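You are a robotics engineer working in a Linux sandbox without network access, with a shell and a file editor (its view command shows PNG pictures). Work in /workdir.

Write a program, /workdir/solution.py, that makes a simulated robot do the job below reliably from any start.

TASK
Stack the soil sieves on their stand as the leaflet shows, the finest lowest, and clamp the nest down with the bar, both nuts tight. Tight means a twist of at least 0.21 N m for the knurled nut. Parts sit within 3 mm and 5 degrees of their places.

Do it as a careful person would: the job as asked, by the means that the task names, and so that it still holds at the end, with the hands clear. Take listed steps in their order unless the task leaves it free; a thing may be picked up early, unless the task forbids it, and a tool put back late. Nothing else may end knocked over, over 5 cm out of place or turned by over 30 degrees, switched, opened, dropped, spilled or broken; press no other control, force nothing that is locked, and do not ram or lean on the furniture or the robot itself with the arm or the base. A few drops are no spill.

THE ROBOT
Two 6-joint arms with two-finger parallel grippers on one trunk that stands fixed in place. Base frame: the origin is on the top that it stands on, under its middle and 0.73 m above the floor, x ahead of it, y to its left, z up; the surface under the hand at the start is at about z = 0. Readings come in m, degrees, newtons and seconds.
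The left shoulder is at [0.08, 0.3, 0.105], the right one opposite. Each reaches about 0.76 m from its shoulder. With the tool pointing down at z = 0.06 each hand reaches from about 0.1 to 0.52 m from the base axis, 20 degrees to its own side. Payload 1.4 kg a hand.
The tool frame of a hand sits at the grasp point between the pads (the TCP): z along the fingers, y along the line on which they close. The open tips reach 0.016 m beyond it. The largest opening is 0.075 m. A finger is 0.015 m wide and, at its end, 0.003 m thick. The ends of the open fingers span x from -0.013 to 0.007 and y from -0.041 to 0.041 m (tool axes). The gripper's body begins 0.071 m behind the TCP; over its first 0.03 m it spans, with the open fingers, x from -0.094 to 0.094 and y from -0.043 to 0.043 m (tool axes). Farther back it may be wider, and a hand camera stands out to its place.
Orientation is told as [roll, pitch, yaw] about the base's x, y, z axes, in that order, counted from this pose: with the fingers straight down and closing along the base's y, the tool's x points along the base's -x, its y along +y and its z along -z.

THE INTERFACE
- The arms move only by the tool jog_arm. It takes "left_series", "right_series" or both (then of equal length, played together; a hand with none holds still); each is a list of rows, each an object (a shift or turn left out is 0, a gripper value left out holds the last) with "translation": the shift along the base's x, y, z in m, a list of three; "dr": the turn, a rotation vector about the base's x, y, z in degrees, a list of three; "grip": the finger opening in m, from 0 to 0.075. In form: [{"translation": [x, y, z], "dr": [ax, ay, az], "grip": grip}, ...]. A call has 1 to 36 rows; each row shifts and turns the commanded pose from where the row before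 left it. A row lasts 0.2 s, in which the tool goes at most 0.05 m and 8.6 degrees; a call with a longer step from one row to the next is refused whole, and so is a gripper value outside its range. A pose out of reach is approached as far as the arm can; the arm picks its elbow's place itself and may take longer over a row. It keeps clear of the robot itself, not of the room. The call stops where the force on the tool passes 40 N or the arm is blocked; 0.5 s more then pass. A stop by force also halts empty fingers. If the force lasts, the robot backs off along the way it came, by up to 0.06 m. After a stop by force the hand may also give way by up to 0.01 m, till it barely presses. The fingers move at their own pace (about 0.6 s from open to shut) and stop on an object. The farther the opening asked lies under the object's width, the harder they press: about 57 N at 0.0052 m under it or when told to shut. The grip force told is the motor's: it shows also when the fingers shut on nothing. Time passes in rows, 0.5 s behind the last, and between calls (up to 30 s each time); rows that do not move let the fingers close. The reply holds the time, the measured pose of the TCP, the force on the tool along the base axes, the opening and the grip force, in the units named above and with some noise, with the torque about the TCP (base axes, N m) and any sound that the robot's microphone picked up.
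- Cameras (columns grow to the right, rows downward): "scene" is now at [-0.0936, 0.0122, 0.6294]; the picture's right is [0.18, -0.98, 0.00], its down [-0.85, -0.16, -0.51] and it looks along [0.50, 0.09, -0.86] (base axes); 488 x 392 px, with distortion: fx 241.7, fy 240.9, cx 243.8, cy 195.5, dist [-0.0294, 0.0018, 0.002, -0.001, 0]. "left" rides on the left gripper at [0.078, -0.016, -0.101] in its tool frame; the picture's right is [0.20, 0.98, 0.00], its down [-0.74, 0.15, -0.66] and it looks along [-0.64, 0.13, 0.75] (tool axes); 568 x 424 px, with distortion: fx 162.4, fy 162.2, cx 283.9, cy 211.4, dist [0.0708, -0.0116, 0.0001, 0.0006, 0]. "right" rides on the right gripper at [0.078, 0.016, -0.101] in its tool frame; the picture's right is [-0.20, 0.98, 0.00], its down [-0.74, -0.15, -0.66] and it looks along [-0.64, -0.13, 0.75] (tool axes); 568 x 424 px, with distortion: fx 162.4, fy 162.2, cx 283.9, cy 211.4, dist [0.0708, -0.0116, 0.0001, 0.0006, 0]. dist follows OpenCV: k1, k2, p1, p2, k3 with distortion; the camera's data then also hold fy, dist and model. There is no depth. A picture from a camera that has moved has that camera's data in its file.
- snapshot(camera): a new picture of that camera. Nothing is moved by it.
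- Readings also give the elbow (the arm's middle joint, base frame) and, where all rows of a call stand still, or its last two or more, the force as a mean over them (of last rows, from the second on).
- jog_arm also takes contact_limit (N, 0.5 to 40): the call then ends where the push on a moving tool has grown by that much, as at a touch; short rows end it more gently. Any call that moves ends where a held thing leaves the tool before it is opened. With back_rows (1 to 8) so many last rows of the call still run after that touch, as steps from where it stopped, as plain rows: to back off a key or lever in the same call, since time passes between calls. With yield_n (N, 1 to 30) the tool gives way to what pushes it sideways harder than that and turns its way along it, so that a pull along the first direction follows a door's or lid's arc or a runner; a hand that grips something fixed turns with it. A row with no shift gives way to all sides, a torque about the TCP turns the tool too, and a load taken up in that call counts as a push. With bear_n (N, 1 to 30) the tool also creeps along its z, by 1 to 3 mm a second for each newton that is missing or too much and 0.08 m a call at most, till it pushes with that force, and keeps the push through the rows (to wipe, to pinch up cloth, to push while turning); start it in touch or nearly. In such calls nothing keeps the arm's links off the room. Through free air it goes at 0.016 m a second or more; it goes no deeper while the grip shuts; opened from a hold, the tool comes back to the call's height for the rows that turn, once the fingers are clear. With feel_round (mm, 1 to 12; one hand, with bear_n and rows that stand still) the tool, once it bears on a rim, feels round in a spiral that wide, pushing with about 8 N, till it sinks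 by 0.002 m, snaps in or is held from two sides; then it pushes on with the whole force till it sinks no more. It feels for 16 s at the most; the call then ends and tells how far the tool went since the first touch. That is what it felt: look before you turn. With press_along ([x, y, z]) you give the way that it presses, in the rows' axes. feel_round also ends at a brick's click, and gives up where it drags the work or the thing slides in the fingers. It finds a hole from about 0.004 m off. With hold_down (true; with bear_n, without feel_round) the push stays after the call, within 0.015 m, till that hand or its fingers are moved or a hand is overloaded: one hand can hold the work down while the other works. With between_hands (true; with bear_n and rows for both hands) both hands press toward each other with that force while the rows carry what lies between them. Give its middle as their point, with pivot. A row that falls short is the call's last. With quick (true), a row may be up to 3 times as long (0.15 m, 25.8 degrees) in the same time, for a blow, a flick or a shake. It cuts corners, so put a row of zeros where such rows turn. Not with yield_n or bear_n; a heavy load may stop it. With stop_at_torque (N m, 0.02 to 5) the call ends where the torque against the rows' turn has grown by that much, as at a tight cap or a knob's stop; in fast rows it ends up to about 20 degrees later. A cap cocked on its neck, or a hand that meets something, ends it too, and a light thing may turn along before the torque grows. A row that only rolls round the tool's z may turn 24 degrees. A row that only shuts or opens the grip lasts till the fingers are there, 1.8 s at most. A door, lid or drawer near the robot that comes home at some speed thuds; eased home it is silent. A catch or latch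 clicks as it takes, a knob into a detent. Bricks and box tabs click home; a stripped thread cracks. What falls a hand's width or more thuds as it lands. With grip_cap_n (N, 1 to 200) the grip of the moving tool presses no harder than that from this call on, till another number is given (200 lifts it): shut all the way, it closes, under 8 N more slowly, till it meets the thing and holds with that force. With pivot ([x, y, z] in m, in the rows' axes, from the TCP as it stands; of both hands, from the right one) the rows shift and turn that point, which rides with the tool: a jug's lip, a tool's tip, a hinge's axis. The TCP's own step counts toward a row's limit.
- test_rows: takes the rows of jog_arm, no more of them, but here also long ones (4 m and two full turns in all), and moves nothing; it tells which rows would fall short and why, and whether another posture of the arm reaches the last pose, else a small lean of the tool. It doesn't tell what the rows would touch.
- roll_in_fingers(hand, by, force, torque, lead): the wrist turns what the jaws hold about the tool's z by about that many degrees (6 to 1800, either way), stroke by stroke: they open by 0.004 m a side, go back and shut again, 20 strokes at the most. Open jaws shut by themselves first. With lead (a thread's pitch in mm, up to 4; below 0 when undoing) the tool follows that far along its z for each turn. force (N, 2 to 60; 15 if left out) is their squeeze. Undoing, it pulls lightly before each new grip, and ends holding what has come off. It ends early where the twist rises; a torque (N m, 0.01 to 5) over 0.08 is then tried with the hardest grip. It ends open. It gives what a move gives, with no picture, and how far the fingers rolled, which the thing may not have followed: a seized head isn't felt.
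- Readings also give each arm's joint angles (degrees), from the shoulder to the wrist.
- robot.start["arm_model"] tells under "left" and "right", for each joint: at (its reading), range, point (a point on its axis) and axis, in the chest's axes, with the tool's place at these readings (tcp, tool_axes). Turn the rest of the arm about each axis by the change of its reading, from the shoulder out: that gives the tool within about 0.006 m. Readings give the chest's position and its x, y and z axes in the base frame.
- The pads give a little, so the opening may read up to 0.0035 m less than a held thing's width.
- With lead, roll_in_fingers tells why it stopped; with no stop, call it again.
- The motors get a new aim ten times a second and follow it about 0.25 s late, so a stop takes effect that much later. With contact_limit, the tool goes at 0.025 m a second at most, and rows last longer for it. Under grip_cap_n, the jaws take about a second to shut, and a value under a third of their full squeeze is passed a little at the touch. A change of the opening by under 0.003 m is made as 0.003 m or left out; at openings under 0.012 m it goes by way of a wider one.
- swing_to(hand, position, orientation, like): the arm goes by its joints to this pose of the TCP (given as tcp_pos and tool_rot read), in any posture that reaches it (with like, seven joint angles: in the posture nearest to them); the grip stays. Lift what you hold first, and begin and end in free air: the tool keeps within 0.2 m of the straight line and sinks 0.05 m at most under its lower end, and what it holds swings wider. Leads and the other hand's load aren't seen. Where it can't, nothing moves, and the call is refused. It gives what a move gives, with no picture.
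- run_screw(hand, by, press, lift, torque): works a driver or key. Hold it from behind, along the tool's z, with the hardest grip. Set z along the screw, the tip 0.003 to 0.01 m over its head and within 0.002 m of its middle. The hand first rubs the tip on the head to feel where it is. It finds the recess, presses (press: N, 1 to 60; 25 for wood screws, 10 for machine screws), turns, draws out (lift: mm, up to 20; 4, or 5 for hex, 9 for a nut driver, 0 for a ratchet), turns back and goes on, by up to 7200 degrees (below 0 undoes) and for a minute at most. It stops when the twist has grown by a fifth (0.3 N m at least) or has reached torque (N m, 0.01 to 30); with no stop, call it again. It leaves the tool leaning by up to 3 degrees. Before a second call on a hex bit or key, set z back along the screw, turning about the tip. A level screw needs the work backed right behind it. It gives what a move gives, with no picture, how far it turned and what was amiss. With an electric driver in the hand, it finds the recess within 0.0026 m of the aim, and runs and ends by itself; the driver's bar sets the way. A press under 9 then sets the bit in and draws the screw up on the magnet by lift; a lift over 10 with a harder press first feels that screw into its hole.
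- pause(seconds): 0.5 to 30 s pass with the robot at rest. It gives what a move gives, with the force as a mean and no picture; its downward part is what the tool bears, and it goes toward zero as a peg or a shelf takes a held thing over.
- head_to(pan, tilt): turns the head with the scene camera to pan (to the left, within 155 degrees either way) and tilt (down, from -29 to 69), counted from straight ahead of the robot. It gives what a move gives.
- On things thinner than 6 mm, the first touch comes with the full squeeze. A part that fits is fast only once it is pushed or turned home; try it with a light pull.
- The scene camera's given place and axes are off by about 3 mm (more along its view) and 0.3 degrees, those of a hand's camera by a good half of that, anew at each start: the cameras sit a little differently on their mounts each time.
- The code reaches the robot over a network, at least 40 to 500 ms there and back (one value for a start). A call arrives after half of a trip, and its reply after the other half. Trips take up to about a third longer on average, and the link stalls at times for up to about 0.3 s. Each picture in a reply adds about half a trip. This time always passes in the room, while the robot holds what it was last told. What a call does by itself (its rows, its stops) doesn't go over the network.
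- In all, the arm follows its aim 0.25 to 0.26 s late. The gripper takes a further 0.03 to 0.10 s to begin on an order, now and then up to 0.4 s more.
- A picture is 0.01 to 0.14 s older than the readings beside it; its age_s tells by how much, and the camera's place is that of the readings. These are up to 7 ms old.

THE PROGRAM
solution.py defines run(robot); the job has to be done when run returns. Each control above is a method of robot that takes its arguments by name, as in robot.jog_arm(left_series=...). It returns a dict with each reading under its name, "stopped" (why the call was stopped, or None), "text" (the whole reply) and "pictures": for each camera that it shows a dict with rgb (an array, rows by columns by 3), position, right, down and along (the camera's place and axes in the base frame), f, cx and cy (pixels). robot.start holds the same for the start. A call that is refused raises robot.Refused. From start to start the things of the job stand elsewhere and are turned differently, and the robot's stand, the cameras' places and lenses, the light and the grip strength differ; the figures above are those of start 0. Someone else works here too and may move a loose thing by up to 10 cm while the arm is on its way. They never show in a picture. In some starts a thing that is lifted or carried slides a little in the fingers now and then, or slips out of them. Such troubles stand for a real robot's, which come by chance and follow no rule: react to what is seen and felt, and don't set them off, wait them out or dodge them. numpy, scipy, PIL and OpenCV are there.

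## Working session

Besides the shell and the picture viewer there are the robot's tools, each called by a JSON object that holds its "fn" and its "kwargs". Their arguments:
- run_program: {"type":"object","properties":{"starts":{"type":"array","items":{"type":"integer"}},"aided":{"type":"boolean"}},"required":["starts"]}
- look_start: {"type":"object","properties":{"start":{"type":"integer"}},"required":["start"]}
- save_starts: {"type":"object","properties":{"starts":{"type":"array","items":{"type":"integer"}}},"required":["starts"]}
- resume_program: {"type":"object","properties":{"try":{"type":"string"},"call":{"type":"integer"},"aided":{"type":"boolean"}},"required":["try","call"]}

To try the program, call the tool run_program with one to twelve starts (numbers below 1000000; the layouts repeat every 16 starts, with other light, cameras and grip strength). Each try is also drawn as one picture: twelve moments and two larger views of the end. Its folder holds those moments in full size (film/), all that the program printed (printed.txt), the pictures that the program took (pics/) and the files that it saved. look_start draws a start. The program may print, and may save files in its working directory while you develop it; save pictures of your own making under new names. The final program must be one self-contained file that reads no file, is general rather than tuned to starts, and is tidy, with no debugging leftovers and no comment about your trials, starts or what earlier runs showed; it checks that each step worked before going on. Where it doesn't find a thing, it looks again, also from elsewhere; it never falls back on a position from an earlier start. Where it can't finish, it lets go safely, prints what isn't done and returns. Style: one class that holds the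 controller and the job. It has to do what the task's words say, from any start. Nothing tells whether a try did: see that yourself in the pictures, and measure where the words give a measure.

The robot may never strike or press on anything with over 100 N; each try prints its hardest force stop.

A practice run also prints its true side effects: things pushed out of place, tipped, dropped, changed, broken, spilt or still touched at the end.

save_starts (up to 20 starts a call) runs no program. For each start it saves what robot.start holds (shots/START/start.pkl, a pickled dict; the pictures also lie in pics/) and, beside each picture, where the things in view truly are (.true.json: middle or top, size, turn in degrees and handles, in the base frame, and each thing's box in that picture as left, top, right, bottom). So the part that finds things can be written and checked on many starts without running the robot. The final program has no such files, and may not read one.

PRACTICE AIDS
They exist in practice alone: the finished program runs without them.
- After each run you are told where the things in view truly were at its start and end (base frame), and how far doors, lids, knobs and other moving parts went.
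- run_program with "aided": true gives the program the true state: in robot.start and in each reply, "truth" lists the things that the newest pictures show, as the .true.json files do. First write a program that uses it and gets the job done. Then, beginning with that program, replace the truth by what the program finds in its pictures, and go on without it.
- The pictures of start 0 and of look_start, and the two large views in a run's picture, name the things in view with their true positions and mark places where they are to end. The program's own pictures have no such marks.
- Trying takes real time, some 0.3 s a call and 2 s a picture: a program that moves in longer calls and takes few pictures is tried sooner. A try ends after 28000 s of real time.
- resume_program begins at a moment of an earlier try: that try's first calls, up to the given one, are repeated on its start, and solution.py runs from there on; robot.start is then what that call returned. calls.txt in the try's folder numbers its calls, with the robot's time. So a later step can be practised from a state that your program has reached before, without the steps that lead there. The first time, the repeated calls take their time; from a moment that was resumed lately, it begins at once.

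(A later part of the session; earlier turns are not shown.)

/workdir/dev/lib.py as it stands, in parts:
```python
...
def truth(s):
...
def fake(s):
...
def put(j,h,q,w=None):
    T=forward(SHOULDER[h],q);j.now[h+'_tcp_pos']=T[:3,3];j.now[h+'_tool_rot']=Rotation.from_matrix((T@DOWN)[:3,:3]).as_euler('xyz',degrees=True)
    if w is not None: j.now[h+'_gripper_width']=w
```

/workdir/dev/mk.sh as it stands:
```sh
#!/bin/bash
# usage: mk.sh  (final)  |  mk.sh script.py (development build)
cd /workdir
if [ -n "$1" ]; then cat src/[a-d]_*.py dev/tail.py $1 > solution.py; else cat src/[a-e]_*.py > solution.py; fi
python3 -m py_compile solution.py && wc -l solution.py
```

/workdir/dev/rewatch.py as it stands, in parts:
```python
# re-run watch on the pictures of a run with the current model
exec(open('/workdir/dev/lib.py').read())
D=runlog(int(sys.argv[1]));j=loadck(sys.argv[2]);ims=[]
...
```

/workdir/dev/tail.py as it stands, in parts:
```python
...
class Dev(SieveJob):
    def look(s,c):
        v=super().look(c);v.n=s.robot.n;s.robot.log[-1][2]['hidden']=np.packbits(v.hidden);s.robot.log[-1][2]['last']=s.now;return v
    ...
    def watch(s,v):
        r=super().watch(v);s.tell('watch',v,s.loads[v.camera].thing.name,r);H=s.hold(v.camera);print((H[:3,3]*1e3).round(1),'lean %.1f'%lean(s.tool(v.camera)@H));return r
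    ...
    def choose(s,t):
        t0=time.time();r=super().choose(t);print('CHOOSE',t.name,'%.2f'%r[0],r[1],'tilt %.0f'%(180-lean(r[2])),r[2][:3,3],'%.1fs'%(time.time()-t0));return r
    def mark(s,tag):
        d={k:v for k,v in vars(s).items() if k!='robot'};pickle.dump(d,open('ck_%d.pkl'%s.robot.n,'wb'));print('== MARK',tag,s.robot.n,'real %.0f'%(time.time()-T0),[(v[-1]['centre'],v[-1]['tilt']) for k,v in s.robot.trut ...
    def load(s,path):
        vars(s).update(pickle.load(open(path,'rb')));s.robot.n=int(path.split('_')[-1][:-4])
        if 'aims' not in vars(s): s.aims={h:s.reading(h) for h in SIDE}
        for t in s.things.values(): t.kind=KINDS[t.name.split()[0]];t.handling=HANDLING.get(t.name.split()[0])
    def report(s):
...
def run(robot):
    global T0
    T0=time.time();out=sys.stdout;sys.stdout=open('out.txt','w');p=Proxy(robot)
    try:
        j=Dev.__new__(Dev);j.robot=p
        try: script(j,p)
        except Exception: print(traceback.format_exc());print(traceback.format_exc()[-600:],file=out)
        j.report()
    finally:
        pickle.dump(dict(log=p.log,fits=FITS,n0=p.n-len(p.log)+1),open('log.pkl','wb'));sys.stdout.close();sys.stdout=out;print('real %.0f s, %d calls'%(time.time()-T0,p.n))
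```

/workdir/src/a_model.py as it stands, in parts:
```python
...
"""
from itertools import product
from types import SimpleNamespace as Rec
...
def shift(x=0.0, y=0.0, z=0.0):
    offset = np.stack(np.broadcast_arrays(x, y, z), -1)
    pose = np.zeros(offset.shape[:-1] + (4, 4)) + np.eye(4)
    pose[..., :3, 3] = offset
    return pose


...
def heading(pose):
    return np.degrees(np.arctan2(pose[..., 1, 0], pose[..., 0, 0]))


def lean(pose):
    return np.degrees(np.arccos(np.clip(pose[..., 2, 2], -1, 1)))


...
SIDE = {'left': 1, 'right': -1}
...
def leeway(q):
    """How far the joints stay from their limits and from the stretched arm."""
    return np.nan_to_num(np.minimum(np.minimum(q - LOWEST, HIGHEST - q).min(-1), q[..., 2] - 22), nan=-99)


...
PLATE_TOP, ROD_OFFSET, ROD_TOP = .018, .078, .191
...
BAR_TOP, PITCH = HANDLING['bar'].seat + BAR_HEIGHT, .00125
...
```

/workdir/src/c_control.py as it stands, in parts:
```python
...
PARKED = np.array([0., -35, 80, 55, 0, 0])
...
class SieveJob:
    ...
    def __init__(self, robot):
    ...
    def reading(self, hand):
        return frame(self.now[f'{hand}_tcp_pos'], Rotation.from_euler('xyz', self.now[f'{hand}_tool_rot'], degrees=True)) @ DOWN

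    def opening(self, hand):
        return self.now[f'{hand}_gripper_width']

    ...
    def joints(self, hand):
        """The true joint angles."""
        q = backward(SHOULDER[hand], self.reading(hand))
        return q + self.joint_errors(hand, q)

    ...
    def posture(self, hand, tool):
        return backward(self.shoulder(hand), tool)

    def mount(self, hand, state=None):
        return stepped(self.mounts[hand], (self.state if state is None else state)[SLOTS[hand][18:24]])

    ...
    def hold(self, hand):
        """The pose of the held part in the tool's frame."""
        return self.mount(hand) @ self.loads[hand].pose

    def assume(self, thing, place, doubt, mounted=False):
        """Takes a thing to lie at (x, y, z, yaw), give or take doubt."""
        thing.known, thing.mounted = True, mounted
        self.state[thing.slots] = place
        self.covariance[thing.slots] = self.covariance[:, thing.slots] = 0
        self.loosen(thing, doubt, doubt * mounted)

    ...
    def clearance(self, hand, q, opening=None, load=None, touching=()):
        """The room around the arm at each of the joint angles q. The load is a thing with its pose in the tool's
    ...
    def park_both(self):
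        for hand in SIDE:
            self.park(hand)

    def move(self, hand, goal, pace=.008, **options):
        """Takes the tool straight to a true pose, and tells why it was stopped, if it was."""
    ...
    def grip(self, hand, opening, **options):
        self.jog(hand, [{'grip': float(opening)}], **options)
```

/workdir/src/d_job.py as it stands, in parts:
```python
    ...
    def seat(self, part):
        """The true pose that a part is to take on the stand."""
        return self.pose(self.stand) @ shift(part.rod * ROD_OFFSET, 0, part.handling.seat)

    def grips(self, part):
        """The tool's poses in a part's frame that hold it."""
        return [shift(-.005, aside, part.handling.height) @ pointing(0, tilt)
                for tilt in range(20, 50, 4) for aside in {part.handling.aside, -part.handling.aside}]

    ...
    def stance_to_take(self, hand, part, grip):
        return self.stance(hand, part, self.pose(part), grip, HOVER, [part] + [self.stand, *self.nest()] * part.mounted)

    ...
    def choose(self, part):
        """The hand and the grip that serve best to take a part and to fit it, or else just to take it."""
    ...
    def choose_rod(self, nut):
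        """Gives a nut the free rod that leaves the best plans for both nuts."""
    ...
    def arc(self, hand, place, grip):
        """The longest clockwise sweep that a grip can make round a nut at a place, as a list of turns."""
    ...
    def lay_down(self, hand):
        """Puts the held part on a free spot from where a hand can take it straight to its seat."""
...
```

```bash
cd /workdir; cat >> src/d_job.py <<'EOF'

    def recover(self):
        """After a mishap, finds out what the hands still hold and raises them into free air."""
        for hand in SIDE:
            if self.opening(hand) < .0015:
                self.loads[hand] = None
            if not self.loads[hand] and self.now[f'{hand}_finger_force'] > 10:
                self.grip(hand, min(self.opening(hand) + .022, .075))
            if self.clearance(hand, self.joints(hand)) < .01:
                rises = [rise for rise in (.035, .025, .015) if self.leeway(hand, self.posture(hand, shift(z=rise) @ self.tool(hand))) > 0]
                if rises:
                    self.move(hand, shift(z=rises[0]) @ self.tool(hand))
            if self.loads[hand]:
                self.watch(self.look(hand))

    def remaining(self):
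        """The steps still to be done, in their order: what each is called, its method and its arguments."""
        steps = [('find the parts', self.survey)] * (not self.surveyed)
        steps += [(f'fit the {part.name}', self.install, part) for part in self.stack if not part.seated]
        for nut, floor in zip(self.nuts, (BAR_TOP + .0006, 0)):
            steps += [(f'put on {nut.name}', self.install, nut)] * (not nut.seated)
            steps += [(f'run down {nut.name}', self.screw, nut, floor)] * (not nut.down)
        return steps + [(f'tighten {nut.name}', self.screw, nut, 0) for nut in self.nuts if not nut.tight]

    def work(self):
        """Does step after step, and tries again what goes wrong."""
        failures, mishap = Counter(), False
        while (steps := self.remaining()) and failures[steps[0][0]] < 6:
            title, method, *arguments = steps[0]
            try:
                if mishap:
                    mishap = False
                    self.recover()
                method(*arguments)
                self.mark(title)
            except (RuntimeError, self.robot.Refused) as error:
                print(f'Could not {title} yet: {error}.')
                failures[title] += 1
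                mishap = True
                self.mark('failed')
        self.park_both()
        print('Not done: ' + ', '.join(step[0] for step in steps) if steps else 'The nest is stacked and clamped.')
EOF
sed -i 's/^from itertools import product/from collections import Counter\nfrom itertools import product/' src/a_model.py
python3 - <<'EOF'
p='/workdir/dev/tail.py';s=open(p).read()
s=s.replace("""r=super().choose(t);print('CHOOSE',t.name,'%.2f'%r[0],r[1],'tilt %.0f'%(180-lean(r[2])),r[2][:3,3],'%.1fs'%(time.time()-t0));return r""",
"""r=super().choose(t);print('CHOOSE',t.name,t.rod,'%.2f'%r[0],r[1],r[1] and ('tilt %.0f'%(180-lean(r[2])),r[2][:3,3]),'%.1fs'%(time.time()-t0));return r
    def lower(s,h,place,rise,*a,**k):
        m=super().lower(h,place,rise,*a,**k);print('   MISS at %.0f:'%(rise*1e3),(m*([1e3]*3+[57.3]*3)).round(1));return m
    def stroked(s,nut): print('   TRUE',[(b['centre'],b['yaw'],b['tilt']) for b in s.robot.truth.get('knurled nut',[])[-2:] if b['centre'][2]>.1]);s.mark('stroke')
    def remaining(s):
        r=super().remaining();return [] if r and r[0][0]==getattr(s,'until',0) else r""")
s=s.replace("""[(v[-1]['centre'],v[-1]['tilt']) for k,v in s.robot.truth.items() if tag in k or 'stand' in k])""","""[(v[-1]['centre'],v[-1]['tilt']) for k,v in s.robot.truth.items() if tag.split()[-1] in k or 'stand' in k]);sys.stdout.flush()""")
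s=s.replace("        if 'aims' not in vars(s): s.aims={h:s.reading(h) for h in SIDE}\n","")
s=s.replace("j=Dev.__new__(Dev);j.robot=p","j=Dev.__new__(Dev);j.robot=p;j.until=None")
open(p,'w').write(s)
EOF
cat > dev/t.py <<'EOF'
exec(open('/workdir/dev/lib.py').read())
for s in range(16):
    j=fake(s);print('---',s,j.state[j.stand.slots].round(2))
    for t in j.stack+j.nuts:
        t0=time.time()
        if t in j.nuts: j.choose_rod(t)
        m,h,g=j.choose(t);ex=''
        if h and m<.1:
            tool=j.stance_to_take(h,t,g)[1];put(j,h,j.posture(h,shift(z=.04)@tool),.038);j.loads[h]=Rec(thing=t,pose=inv(j.mount(h))@inv(g),seen=True)
            def tr(h,q): print('   lay at',(j.tool(h,q)@j.hold(h))[:3,3],heading(j.tool(h,q)@j.hold(h)));raise KeyError
            j.travel=tr
            try: j.lay_down(h)
            except KeyError: pass
            j.loads[h]=None;put(j,h,PARKED)
        if t in j.nuts:
            ex=[(hh[0],round(180-lean(gg)),len(j.arc(hh,j.seat(t),gg))) for hh in SIDE for gg in j.grips(t)];ex=sorted(ex,key=lambda e:-e[2])[:3]+[len(j.arc(h,j.seat(t),g))]
        print('%6s %.2f %s %s %.1fs'%(t.name,m,h,h and round(180-lean(g)),time.time()-t0),ex,end=';' if t not in j.nuts else '\n')
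        j.assume(t,(t.rod*ROD_OFFSET,0,t.handling.seat,0),.001,True)
EOF
OMP_NUM_THREADS=1 python3 dev/t.py
```

```text
--- 0 [  0.38   0.07   0.   110.  ]
   pan 2.92 right 28 1.4s ;  blue 2.97 left 32 1.0s ; green 2.92 right 32 0.8s ;yellow 3.00 left 28 0.9s ;   red 2.99 left 28 1.6s ;   lid 2.93 left 28 0.6s ;   bar 2.56 left 28 0.1s ; nut 1 2.54 right 40 1.2s [('r', 44, 16), ('r', 48, 16), ('r', 40, 15), 15]
 nut 2 2.36 right 44 0.4s [('l', 40, 18), ('l', 44, 18), ('l', 48, 18), 9]
--- 1 [ 0.38 -0.08  0.   99.  ]
   pan 2.92 right 28 1.0s ;  blue 2.97 left 32 0.8s ; green 2.92 right 28 0.9s ;yellow 2.96 left 36 1.0s ;   red 2.97 right 28 1.0s ;   lid 3.00 right 28 0.8s ;   bar 2.40 left 44 0.2s ; nut 1 2.60 right 28 1.7s [('r', 36, 17), ('r', 40, 17), ('r', 44, 17), 15]
 nut 2 2.56 right 36 0.4s [('l', 44, 17), ('l', 48, 17), ('l', 36, 15), 14]
--- 2 [   0.28   -0.01    0.   -176.  ]
   pan 2.94 right 32 1.2s ;  blue 2.93 left 28 0.9s ; green 2.94 right 32 1.0s ;yellow 2.98 left 28 1.2s ;   red 2.95 right 28 1.5s ;   lid 3.00 right 28 0.8s ;   bar 2.41 left 44 0.1s ; nut 1 2.57 right 32 1.7s [('l', 40, 16), ('r', 36, 16), ('r', 40, 16), 14]
 nut 2 2.60 right 28 0.5s [('l', 44, 18), ('l', 48, 18), ('l', 36, 17), 15]
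--- 3 [ 0.25 -0.03  0.    9.  ]
   pan 2.95 right 32 1.3s ;  blue 2.91 left 28 1.2s ; green 2.95 right 28 0.9s ;yellow 2.96 left 28 1.4s ;   red 2.94 right 28 1.2s ;   lid 3.00 right 28 0.9s ;   lay at [0.4323 0.068  0.04  ] -94.21408409296133
   bar 0.03 left 32 2.3s ; nut 1 2.60 right 28 1.9s [('l', 36, 17), ('l', 40, 17), ('l', 44, 17), 16]
 nut 2 2.60 right 28 0.5s [('r', 36, 17), ('l', 36, 15), ('r', 32, 15), 13]
--- 4 [ 0.36 -0.12  0.   11.  ]
   pan 2.94 right 40 0.8s ;  blue 2.94 right 36 1.5s ; green 2.96 right 28 1.0s ;yellow 2.96 right 32 1.6s ;   red 3.00 right 28 1.0s ;   lid 3.00 right 28 0.8s ;   lay at [0.1846 0.0618 0.04  ] -83.53819267575943
   bar 0.03 left 28 2.5s ; nut 1 2.60 right 28 1.8s [('r', 28, 16), ('r', 32, 16), ('r', 36, 16), 16]
 nut 2 2.56 right 36 0.4s [('r', 36, 15), ('r', 32, 14), ('r', 28, 12), 15]
--- 5 [  0.3    0.04   0.   -17.  ]
   pan 2.91 right 28 1.0s ;  blue 2.97 left 28 1.1s ; green 2.91 right 28 1.2s ;yellow 3.00 left 28 1.2s ;   red 3.00 left 28 1.7s ;   lid 2.97 left 28 0.8s ;   bar 2.56 left 28 0.1s ; nut 1 2.58 right 28 1.7s [('l', 36, 17), ('l', 40, 17), ('l', 44, 17), 13]
 nut 2 2.54 right 36 0.4s [('l', 36, 15), ('l', 32, 14), ('r', 36, 14), 14]
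--- 6 [ 0.39 -0.02  0.   90.  ]
   pan 2.94 right 28 0.9s ;  blue 2.95 left 28 0.9s ; green 2.94 right 28 0.9s ;yellow 2.96 left 28 1.4s ;   red 3.00 right 28 1.4s ;   lid 2.96 right 36 0.7s ;   bar 2.41 left 44 0.1s ; nut 1 2.60 right 28 1.6s [('r', 48, 18), ('r', 40, 17), ('r', 44, 17), 14]
 nut 2 2.50 right 44 0.4s [('l', 44, 17), ('l', 48, 17), ('l', 40, 16), 11]
--- 7 [ 0.25  0.18  0.   17.  ]
   pan 2.94 left 28 1.8s ;  blue 2.95 left 32 1.0s ; green 2.95 left 32 1.7s ;yellow 3.00 left 28 0.9s ;   red 3.00 left 28 1.6s ;   lid 3.00 left 28 0.4s ;   bar -1.00 None None 0.0s ; nut 1 2.58 left 32 1.8s [('l', 32, 17), ('l', 36, 17), ('l', 40, 17), 17]
 nut 2 1.99 right 48 0.3s [('r', 48, 16), ('r', 44, 14), ('l', 32, 12), 16]
--- 8 [  0.26   0.     0.   168.  ]
   pan 2.91 right 28 1.2s ;  blue 2.95 left 32 1.0s ; green 2.91 right 28 0.9s ;yellow 3.00 left 28 1.3s ;   red 2.98 left 28 1.6s ;   lid 2.98 right 32 0.8s ;   bar 2.44 left 28 0.1s ; nut 1 2.58 right 32 1.9s [('l', 40, 16), ('r', 36, 16), ('r', 40, 16), 15]
 nut 2 2.60 right 28 0.5s [('r', 44, 18), ('r', 48, 18), ('l', 32, 17), 15]
--- 9 [ 0.38 -0.02  0.    9.  ]
   pan 2.97 right 32 1.3s ;  blue 2.93 left 28 0.9s ; green 2.97 right 32 0.9s ;yellow 2.98 left 28 1.4s ;   red 2.96 right 28 1.4s ;   lid 2.98 right 28 0.8s ;   bar 2.35 left 44 0.1s ; nut 1 2.60 right 28 1.6s [('l', 48, 18), ('r', 44, 18), ('r', 48, 18), 15]
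 nut 2 2.49 right 44 0.3s [('l', 48, 10), ('r', 36, 10), ('l', 40, 9), 7]
--- 10 [  0.36   0.01   0.   -18.  ]
   pan 2.92 right 28 1.4s ;  blue 2.98 left 28 1.0s ; green 2.92 right 28 0.9s ;yellow 3.00 left 28 1.2s ;   red 2.99 right 28 1.4s ;   lid 3.00 left 28 0.8s ;   bar 2.55 left 28 0.1s ; nut 1 2.60 left 28 2.7s [('l', 48, 18), ('l', 36, 17), ('l', 40, 17), 15]
 nut 2 2.52 right 44 0.4s [('r', 36, 12), ('r', 40, 12), ('r', 48, 12), 11]
--- 11 [ 0.35 -0.03  0.   81.  ]
   pan 2.96 right 32 1.2s ;  blue 2.94 left 28 1.0s ; green 2.96 right 32 1.0s ;yellow 3.00 right 28 1.7s ;   red 2.95 right 28 1.6s ;   lid 3.00 right 28 0.9s ;   bar 2.40 left 40 0.1s ; nut 1 2.60 right 28 1.6s [('r', 48, 18), ('r', 36, 17), ('r', 40, 17), 15]
 nut 2 2.54 right 40 0.4s [('l', 40, 17), ('l', 44, 17), ('l', 48, 17), 11]
--- 12 [   0.34    0.07    0.   -167.  ]
   pan 2.96 right 32 0.9s ;  blue 2.94 left 32 1.0s ; green 2.96 right 32 0.9s ;yellow 2.99 left 28 0.9s ;   red 3.00 left 28 1.6s ;   lid 2.98 left 28 0.5s ;   bar 2.48 left 36 0.1s ; nut 1 2.57 left 32 2.3s [('l', 40, 16), ('l', 36, 15), ('l', 32, 14), 14]
 nut 2 2.58 right 32 0.5s [('l', 40, 18), ('l', 44, 18), ('l', 48, 18), 14]
--- 13 [ 0.32  0.05  0.   87.  ]
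   pan 2.97 right 28 1.5s ;  blue 2.95 left 32 1.0s ; green 2.97 right 28 0.9s ;yellow 2.99 left 28 1.0s ;   red 3.00 right 28 1.6s ;   lid 2.97 left 28 0.6s ;   bar 2.51 left 32 0.1s ; nut 1 2.60 right 28 1.7s [('r', 44, 18), ('r', 48, 18), ('r', 40, 17), 14]
 nut 2 2.47 right 44 0.4s [('l', 32, 17), ('l', 36, 17), ('l', 40, 17), 9]
--- 14 [ 0.33 -0.12  0.   -7.  ]
   pan 2.96 right 32 1.0s ;  blue 2.92 left 28 1.0s ; green 2.96 right 32 0.9s ;yellow 3.00 right 28 1.6s ;   red 2.94 right 28 1.0s ;   lid 3.00 right 28 0.8s ;   bar 1.97 left 48 0.1s ; nut 1 2.60 right 28 1.5s [('r', 36, 17), ('r', 40, 17), ('r', 44, 17), 15]
 nut 2 2.60 right 28 0.4s [('r', 32, 16), ('r', 36, 16), ('r', 28, 14), 14]
--- 15 [   0.39   -0.11    0.   -106.  ]
   pan 2.95 right 32 1.0s ;  blue 2.95 right 28 1.7s ; green 2.95 right 32 0.9s ;yellow 3.00 right 28 1.5s ;   red 2.96 right 28 1.1s ;   lid 3.00 right 28 0.7s ;   bar 1.67 right 48 0.1s ; nut 1 2.56 right 36 1.7s [('l', 48, 15), ('r', 36, 15), ('r', 40, 15), 15]
 nut 2 2.60 right 28 0.4s [('r', 32, 17), ('r', 36, 17), ('r', 40, 17), 15]
```

```bash
cd /workdir; cat > dev/s1.py <<'EOF'
def script(j,p):
    j.__init__(p);j.work()
EOF
dev/mk.sh dev/s1.py
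```

```text
1351 solution.py
```

{"fn": "run_program", "kwargs": {"starts": [7,3,9,14], "aided": true}}

```text
start 7: the program ran to its end; ended at 613 s after 411 calls; force stops 0; side effects: sn nut0 is still touched; picture: runs/026_start7/film.png
truly, at the start (base frame, m): sieve stand middle [0.247, 0.179, 0.096], turned 17.0 degrees; sieve pan middle [0.406, -0.02, 0.015], turned -12.0 degrees; blue sieve middle [0.381, 0.58, 0.018], turned -28.0 degrees; green sieve middle [0.171, -0.161, 0.018], turned -98.0 degrees; yellow sieve middle [0.422, 0.411, 0.018], turned -82.0 degrees; red sieve middle [0.157, -0.01, 0.018], turned 40.0 degrees; sieve lid middle [0.281, 0.38, 0.017], turned -108.0 degrees; clamp bar middle [0.586, 0.594, 0.008], turned 130.0 degrees; knurled nut middle [0.368, -0.137, 0.01], turned -99.0 degrees; knurled nut middle [0.607, -0.157, 0.01], turned -112.0 degrees; soil bag packet middle [0.64, -0.3, 0.025], turned -86.0 degrees; sieve leaflet middle [0.604, 0.096, 0.133], turned -93.0 degrees
truly, at the end (base frame, m): sieve stand middle [0.247, 0.179, 0.096], turned 17.0 degrees; sieve pan middle [0.247, 0.179, 0.033], turned 33.0 degrees; blue sieve middle [0.247, 0.179, 0.059], turned -79.0 degrees; green sieve middle [0.248, 0.18, 0.087], turned -28.0 degrees; yellow sieve middle [0.248, 0.179, 0.115], turned -127.0 degrees; red sieve middle [0.248, 0.179, 0.143], turned 88.0 degrees; sieve lid middle [0.248, 0.178, 0.17], turned -157.0 degrees; clamp bar middle [0.248, 0.179, 0.182], turned -164.0 degrees; knurled nut middle [0.3, 0.299, 0.446], turned -55.0 degrees; knurled nut middle [0.607, -0.157, 0.01], turned -112.0 degrees
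real 942 s, 411 calls

start 3: the program ran to its end; ended at 513 s after 310 calls; force stops 0; side effects: none; picture: runs/026_start3/film.png
truly, at the start (base frame, m): sieve stand middle [0.248, -0.031, 0.096], turned 9.0 degrees; sieve pan middle [0.407, -0.205, 0.015], turned -7.0 degrees; blue sieve middle [0.252, 0.295, 0.018], turned -147.0 degrees; green sieve middle [0.24, -0.359, 0.018], turned -7.0 degrees; yellow sieve middle [0.42, 0.145, 0.018], turned 67.0 degrees; red sieve middle [0.156, -0.201, 0.018], turned 7.0 degrees; sieve lid middle [0.18, 0.133, 0.017], turned 23.0 degrees; clamp bar middle [0.579, 0.342, 0.008], turned -148.0 degrees; knurled nut middle [0.301, -0.487, 0.01], turned 52.0 degrees; knurled nut middle [0.392, -0.301, 0.01], turned -9.0 degrees; soil bag packet middle [0.64, -0.5, 0.025], turned -86.0 degrees; sieve leaflet middle [0.613, -0.03, 0.133], turned -89.0 degrees
truly, at the end (base frame, m): sieve stand middle [0.248, -0.031, 0.096], turned 9.0 degrees; sieve pan middle [0.248, -0.032, 0.033], turned 4.0 degrees; blue sieve middle [0.248, -0.032, 0.059], turned -127.0 degrees; green sieve middle [0.248, -0.032, 0.087], turned 9.0 degrees; yellow sieve middle [0.249, -0.032, 0.115], turned 58.0 degrees; red sieve middle [0.248, -0.031, 0.143], turned 21.0 degrees; sieve lid middle [0.248, -0.031, 0.169], turned 7.0 degrees; clamp bar middle [0.249, -0.032, 0.172], turned -171.0 degrees; knurled nut middle [0.301, -0.487, 0.01], turned 52.0 degrees; knurled nut middle [0.272, -0.255, 0.016], turned -58.0 degrees
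real 626 s, 310 calls

start 9: the program ran to its end; ended at 955 s after 517 calls; force stops 0; side effects: none; picture: runs/026_start9/film.png
truly, at the start (base frame, m): sieve stand middle [0.376, -0.019, 0.096], turned 9.0 degrees; sieve pan middle [0.427, -0.19, 0.015], turned -80.0 degrees; blue sieve middle [0.299, 0.362, 0.018], turned -133.0 degrees; green sieve middle [0.279, -0.448, 0.018], turned -28.0 degrees; yellow sieve middle [0.437, 0.134, 0.018], turned 89.0 degrees; red sieve middle [0.22, -0.229, 0.018], turned 70.0 degrees; sieve lid middle [0.153, 0.022, 0.017], turned 15.0 degrees; clamp bar middle [0.508, 0.307, 0.008], turned 177.0 degrees; knurled nut middle [0.511, -0.329, 0.01], turned 77.0 degrees; knurled nut middle [0.546, -0.258, 0.01], turned 133.0 degrees; soil bag packet middle [0.64, -0.5, 0.025], turned -86.0 degrees; sieve leaflet middle [0.617, -0.004, 0.133], turned -91.0 degrees
truly, at the end (base frame, m): sieve stand middle [0.377, -0.019, 0.096], turned 9.0 degrees; sieve pan middle [0.377, -0.02, 0.033], turned -52.0 degrees; blue sieve middle [0.378, -0.019, 0.058], turned -148.0 degrees; green sieve middle [0.377, -0.02, 0.086], turned 41.0 degrees; yellow sieve middle [0.377, -0.019, 0.114], turned 80.0 degrees; red sieve middle [0.377, -0.018, 0.142], turned 101.0 degrees; sieve lid middle [0.377, -0.018, 0.169], turned -18.0 degrees; clamp bar middle [0.377, -0.02, 0.171], turned -171.0 degrees; knurled nut middle [0.299, -0.031, 0.189], turned 12.0 degrees; knurled nut middle [0.454, -0.007, 0.19], turned 179.0 degrees
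real 1882 s, 517 calls

start 14: the program ran to its end; ended at 529 s after 357 calls; force stops 0; side effects: sn blue is still touched; picture: runs/026_start14/film.png
truly, at the start (base frame, m): sieve stand middle [0.331, -0.12, 0.096], turned -7.0 degrees; sieve pan middle [0.422, -0.344, 0.015], turned -147.0 degrees; blue sieve middle [0.186, 0.256, 0.018], turned -66.0 degrees; green sieve middle [0.358, -0.55, 0.018], turned 132.0 degrees; yellow sieve middle [0.292, 0.054, 0.018], turned 84.0 degrees; red sieve middle [0.201, -0.282, 0.018], turned -30.0 degrees; sieve lid middle [0.146, -0.016, 0.017], turned -173.0 degrees; clamp bar middle [0.534, 0.271, 0.008], turned 164.0 degrees; knurled nut middle [0.61, -0.356, 0.01], turned 174.0 degrees; knurled nut middle [0.161, -0.402, 0.01], turned -146.0 degrees; sieve leaflet middle [0.614, -0.049, 0.133], turned -89.0 degrees; soil bag packet middle [0.64, -0.6, 0.025], turned -86.0 degrees
truly, at the end (base frame, m): sieve stand middle [0.331, -0.12, 0.096], turned -7.0 degrees; sieve pan middle [0.332, -0.121, 0.033], turned -121.0 degrees; blue sieve middle [0.294, 0.262, 0.442], turned -28.0 degrees; green sieve middle [0.358, -0.55, 0.018], turned 132.0 degrees; yellow sieve middle [0.292, 0.054, 0.018], turned 84.0 degrees; red sieve middle [0.201, -0.282, 0.018], turned -30.0 degrees; sieve lid middle [0.146, -0.016, 0.017], turned -173.0 degrees; clamp bar middle [0.534, 0.271, 0.008], turned 164.0 degrees; knurled nut middle [0.61, -0.356, 0.01], turned 174.0 degrees; knurled nut middle [0.161, -0.402, 0.01], turned -146.0 degrees
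real 780 s, 357 calls
```

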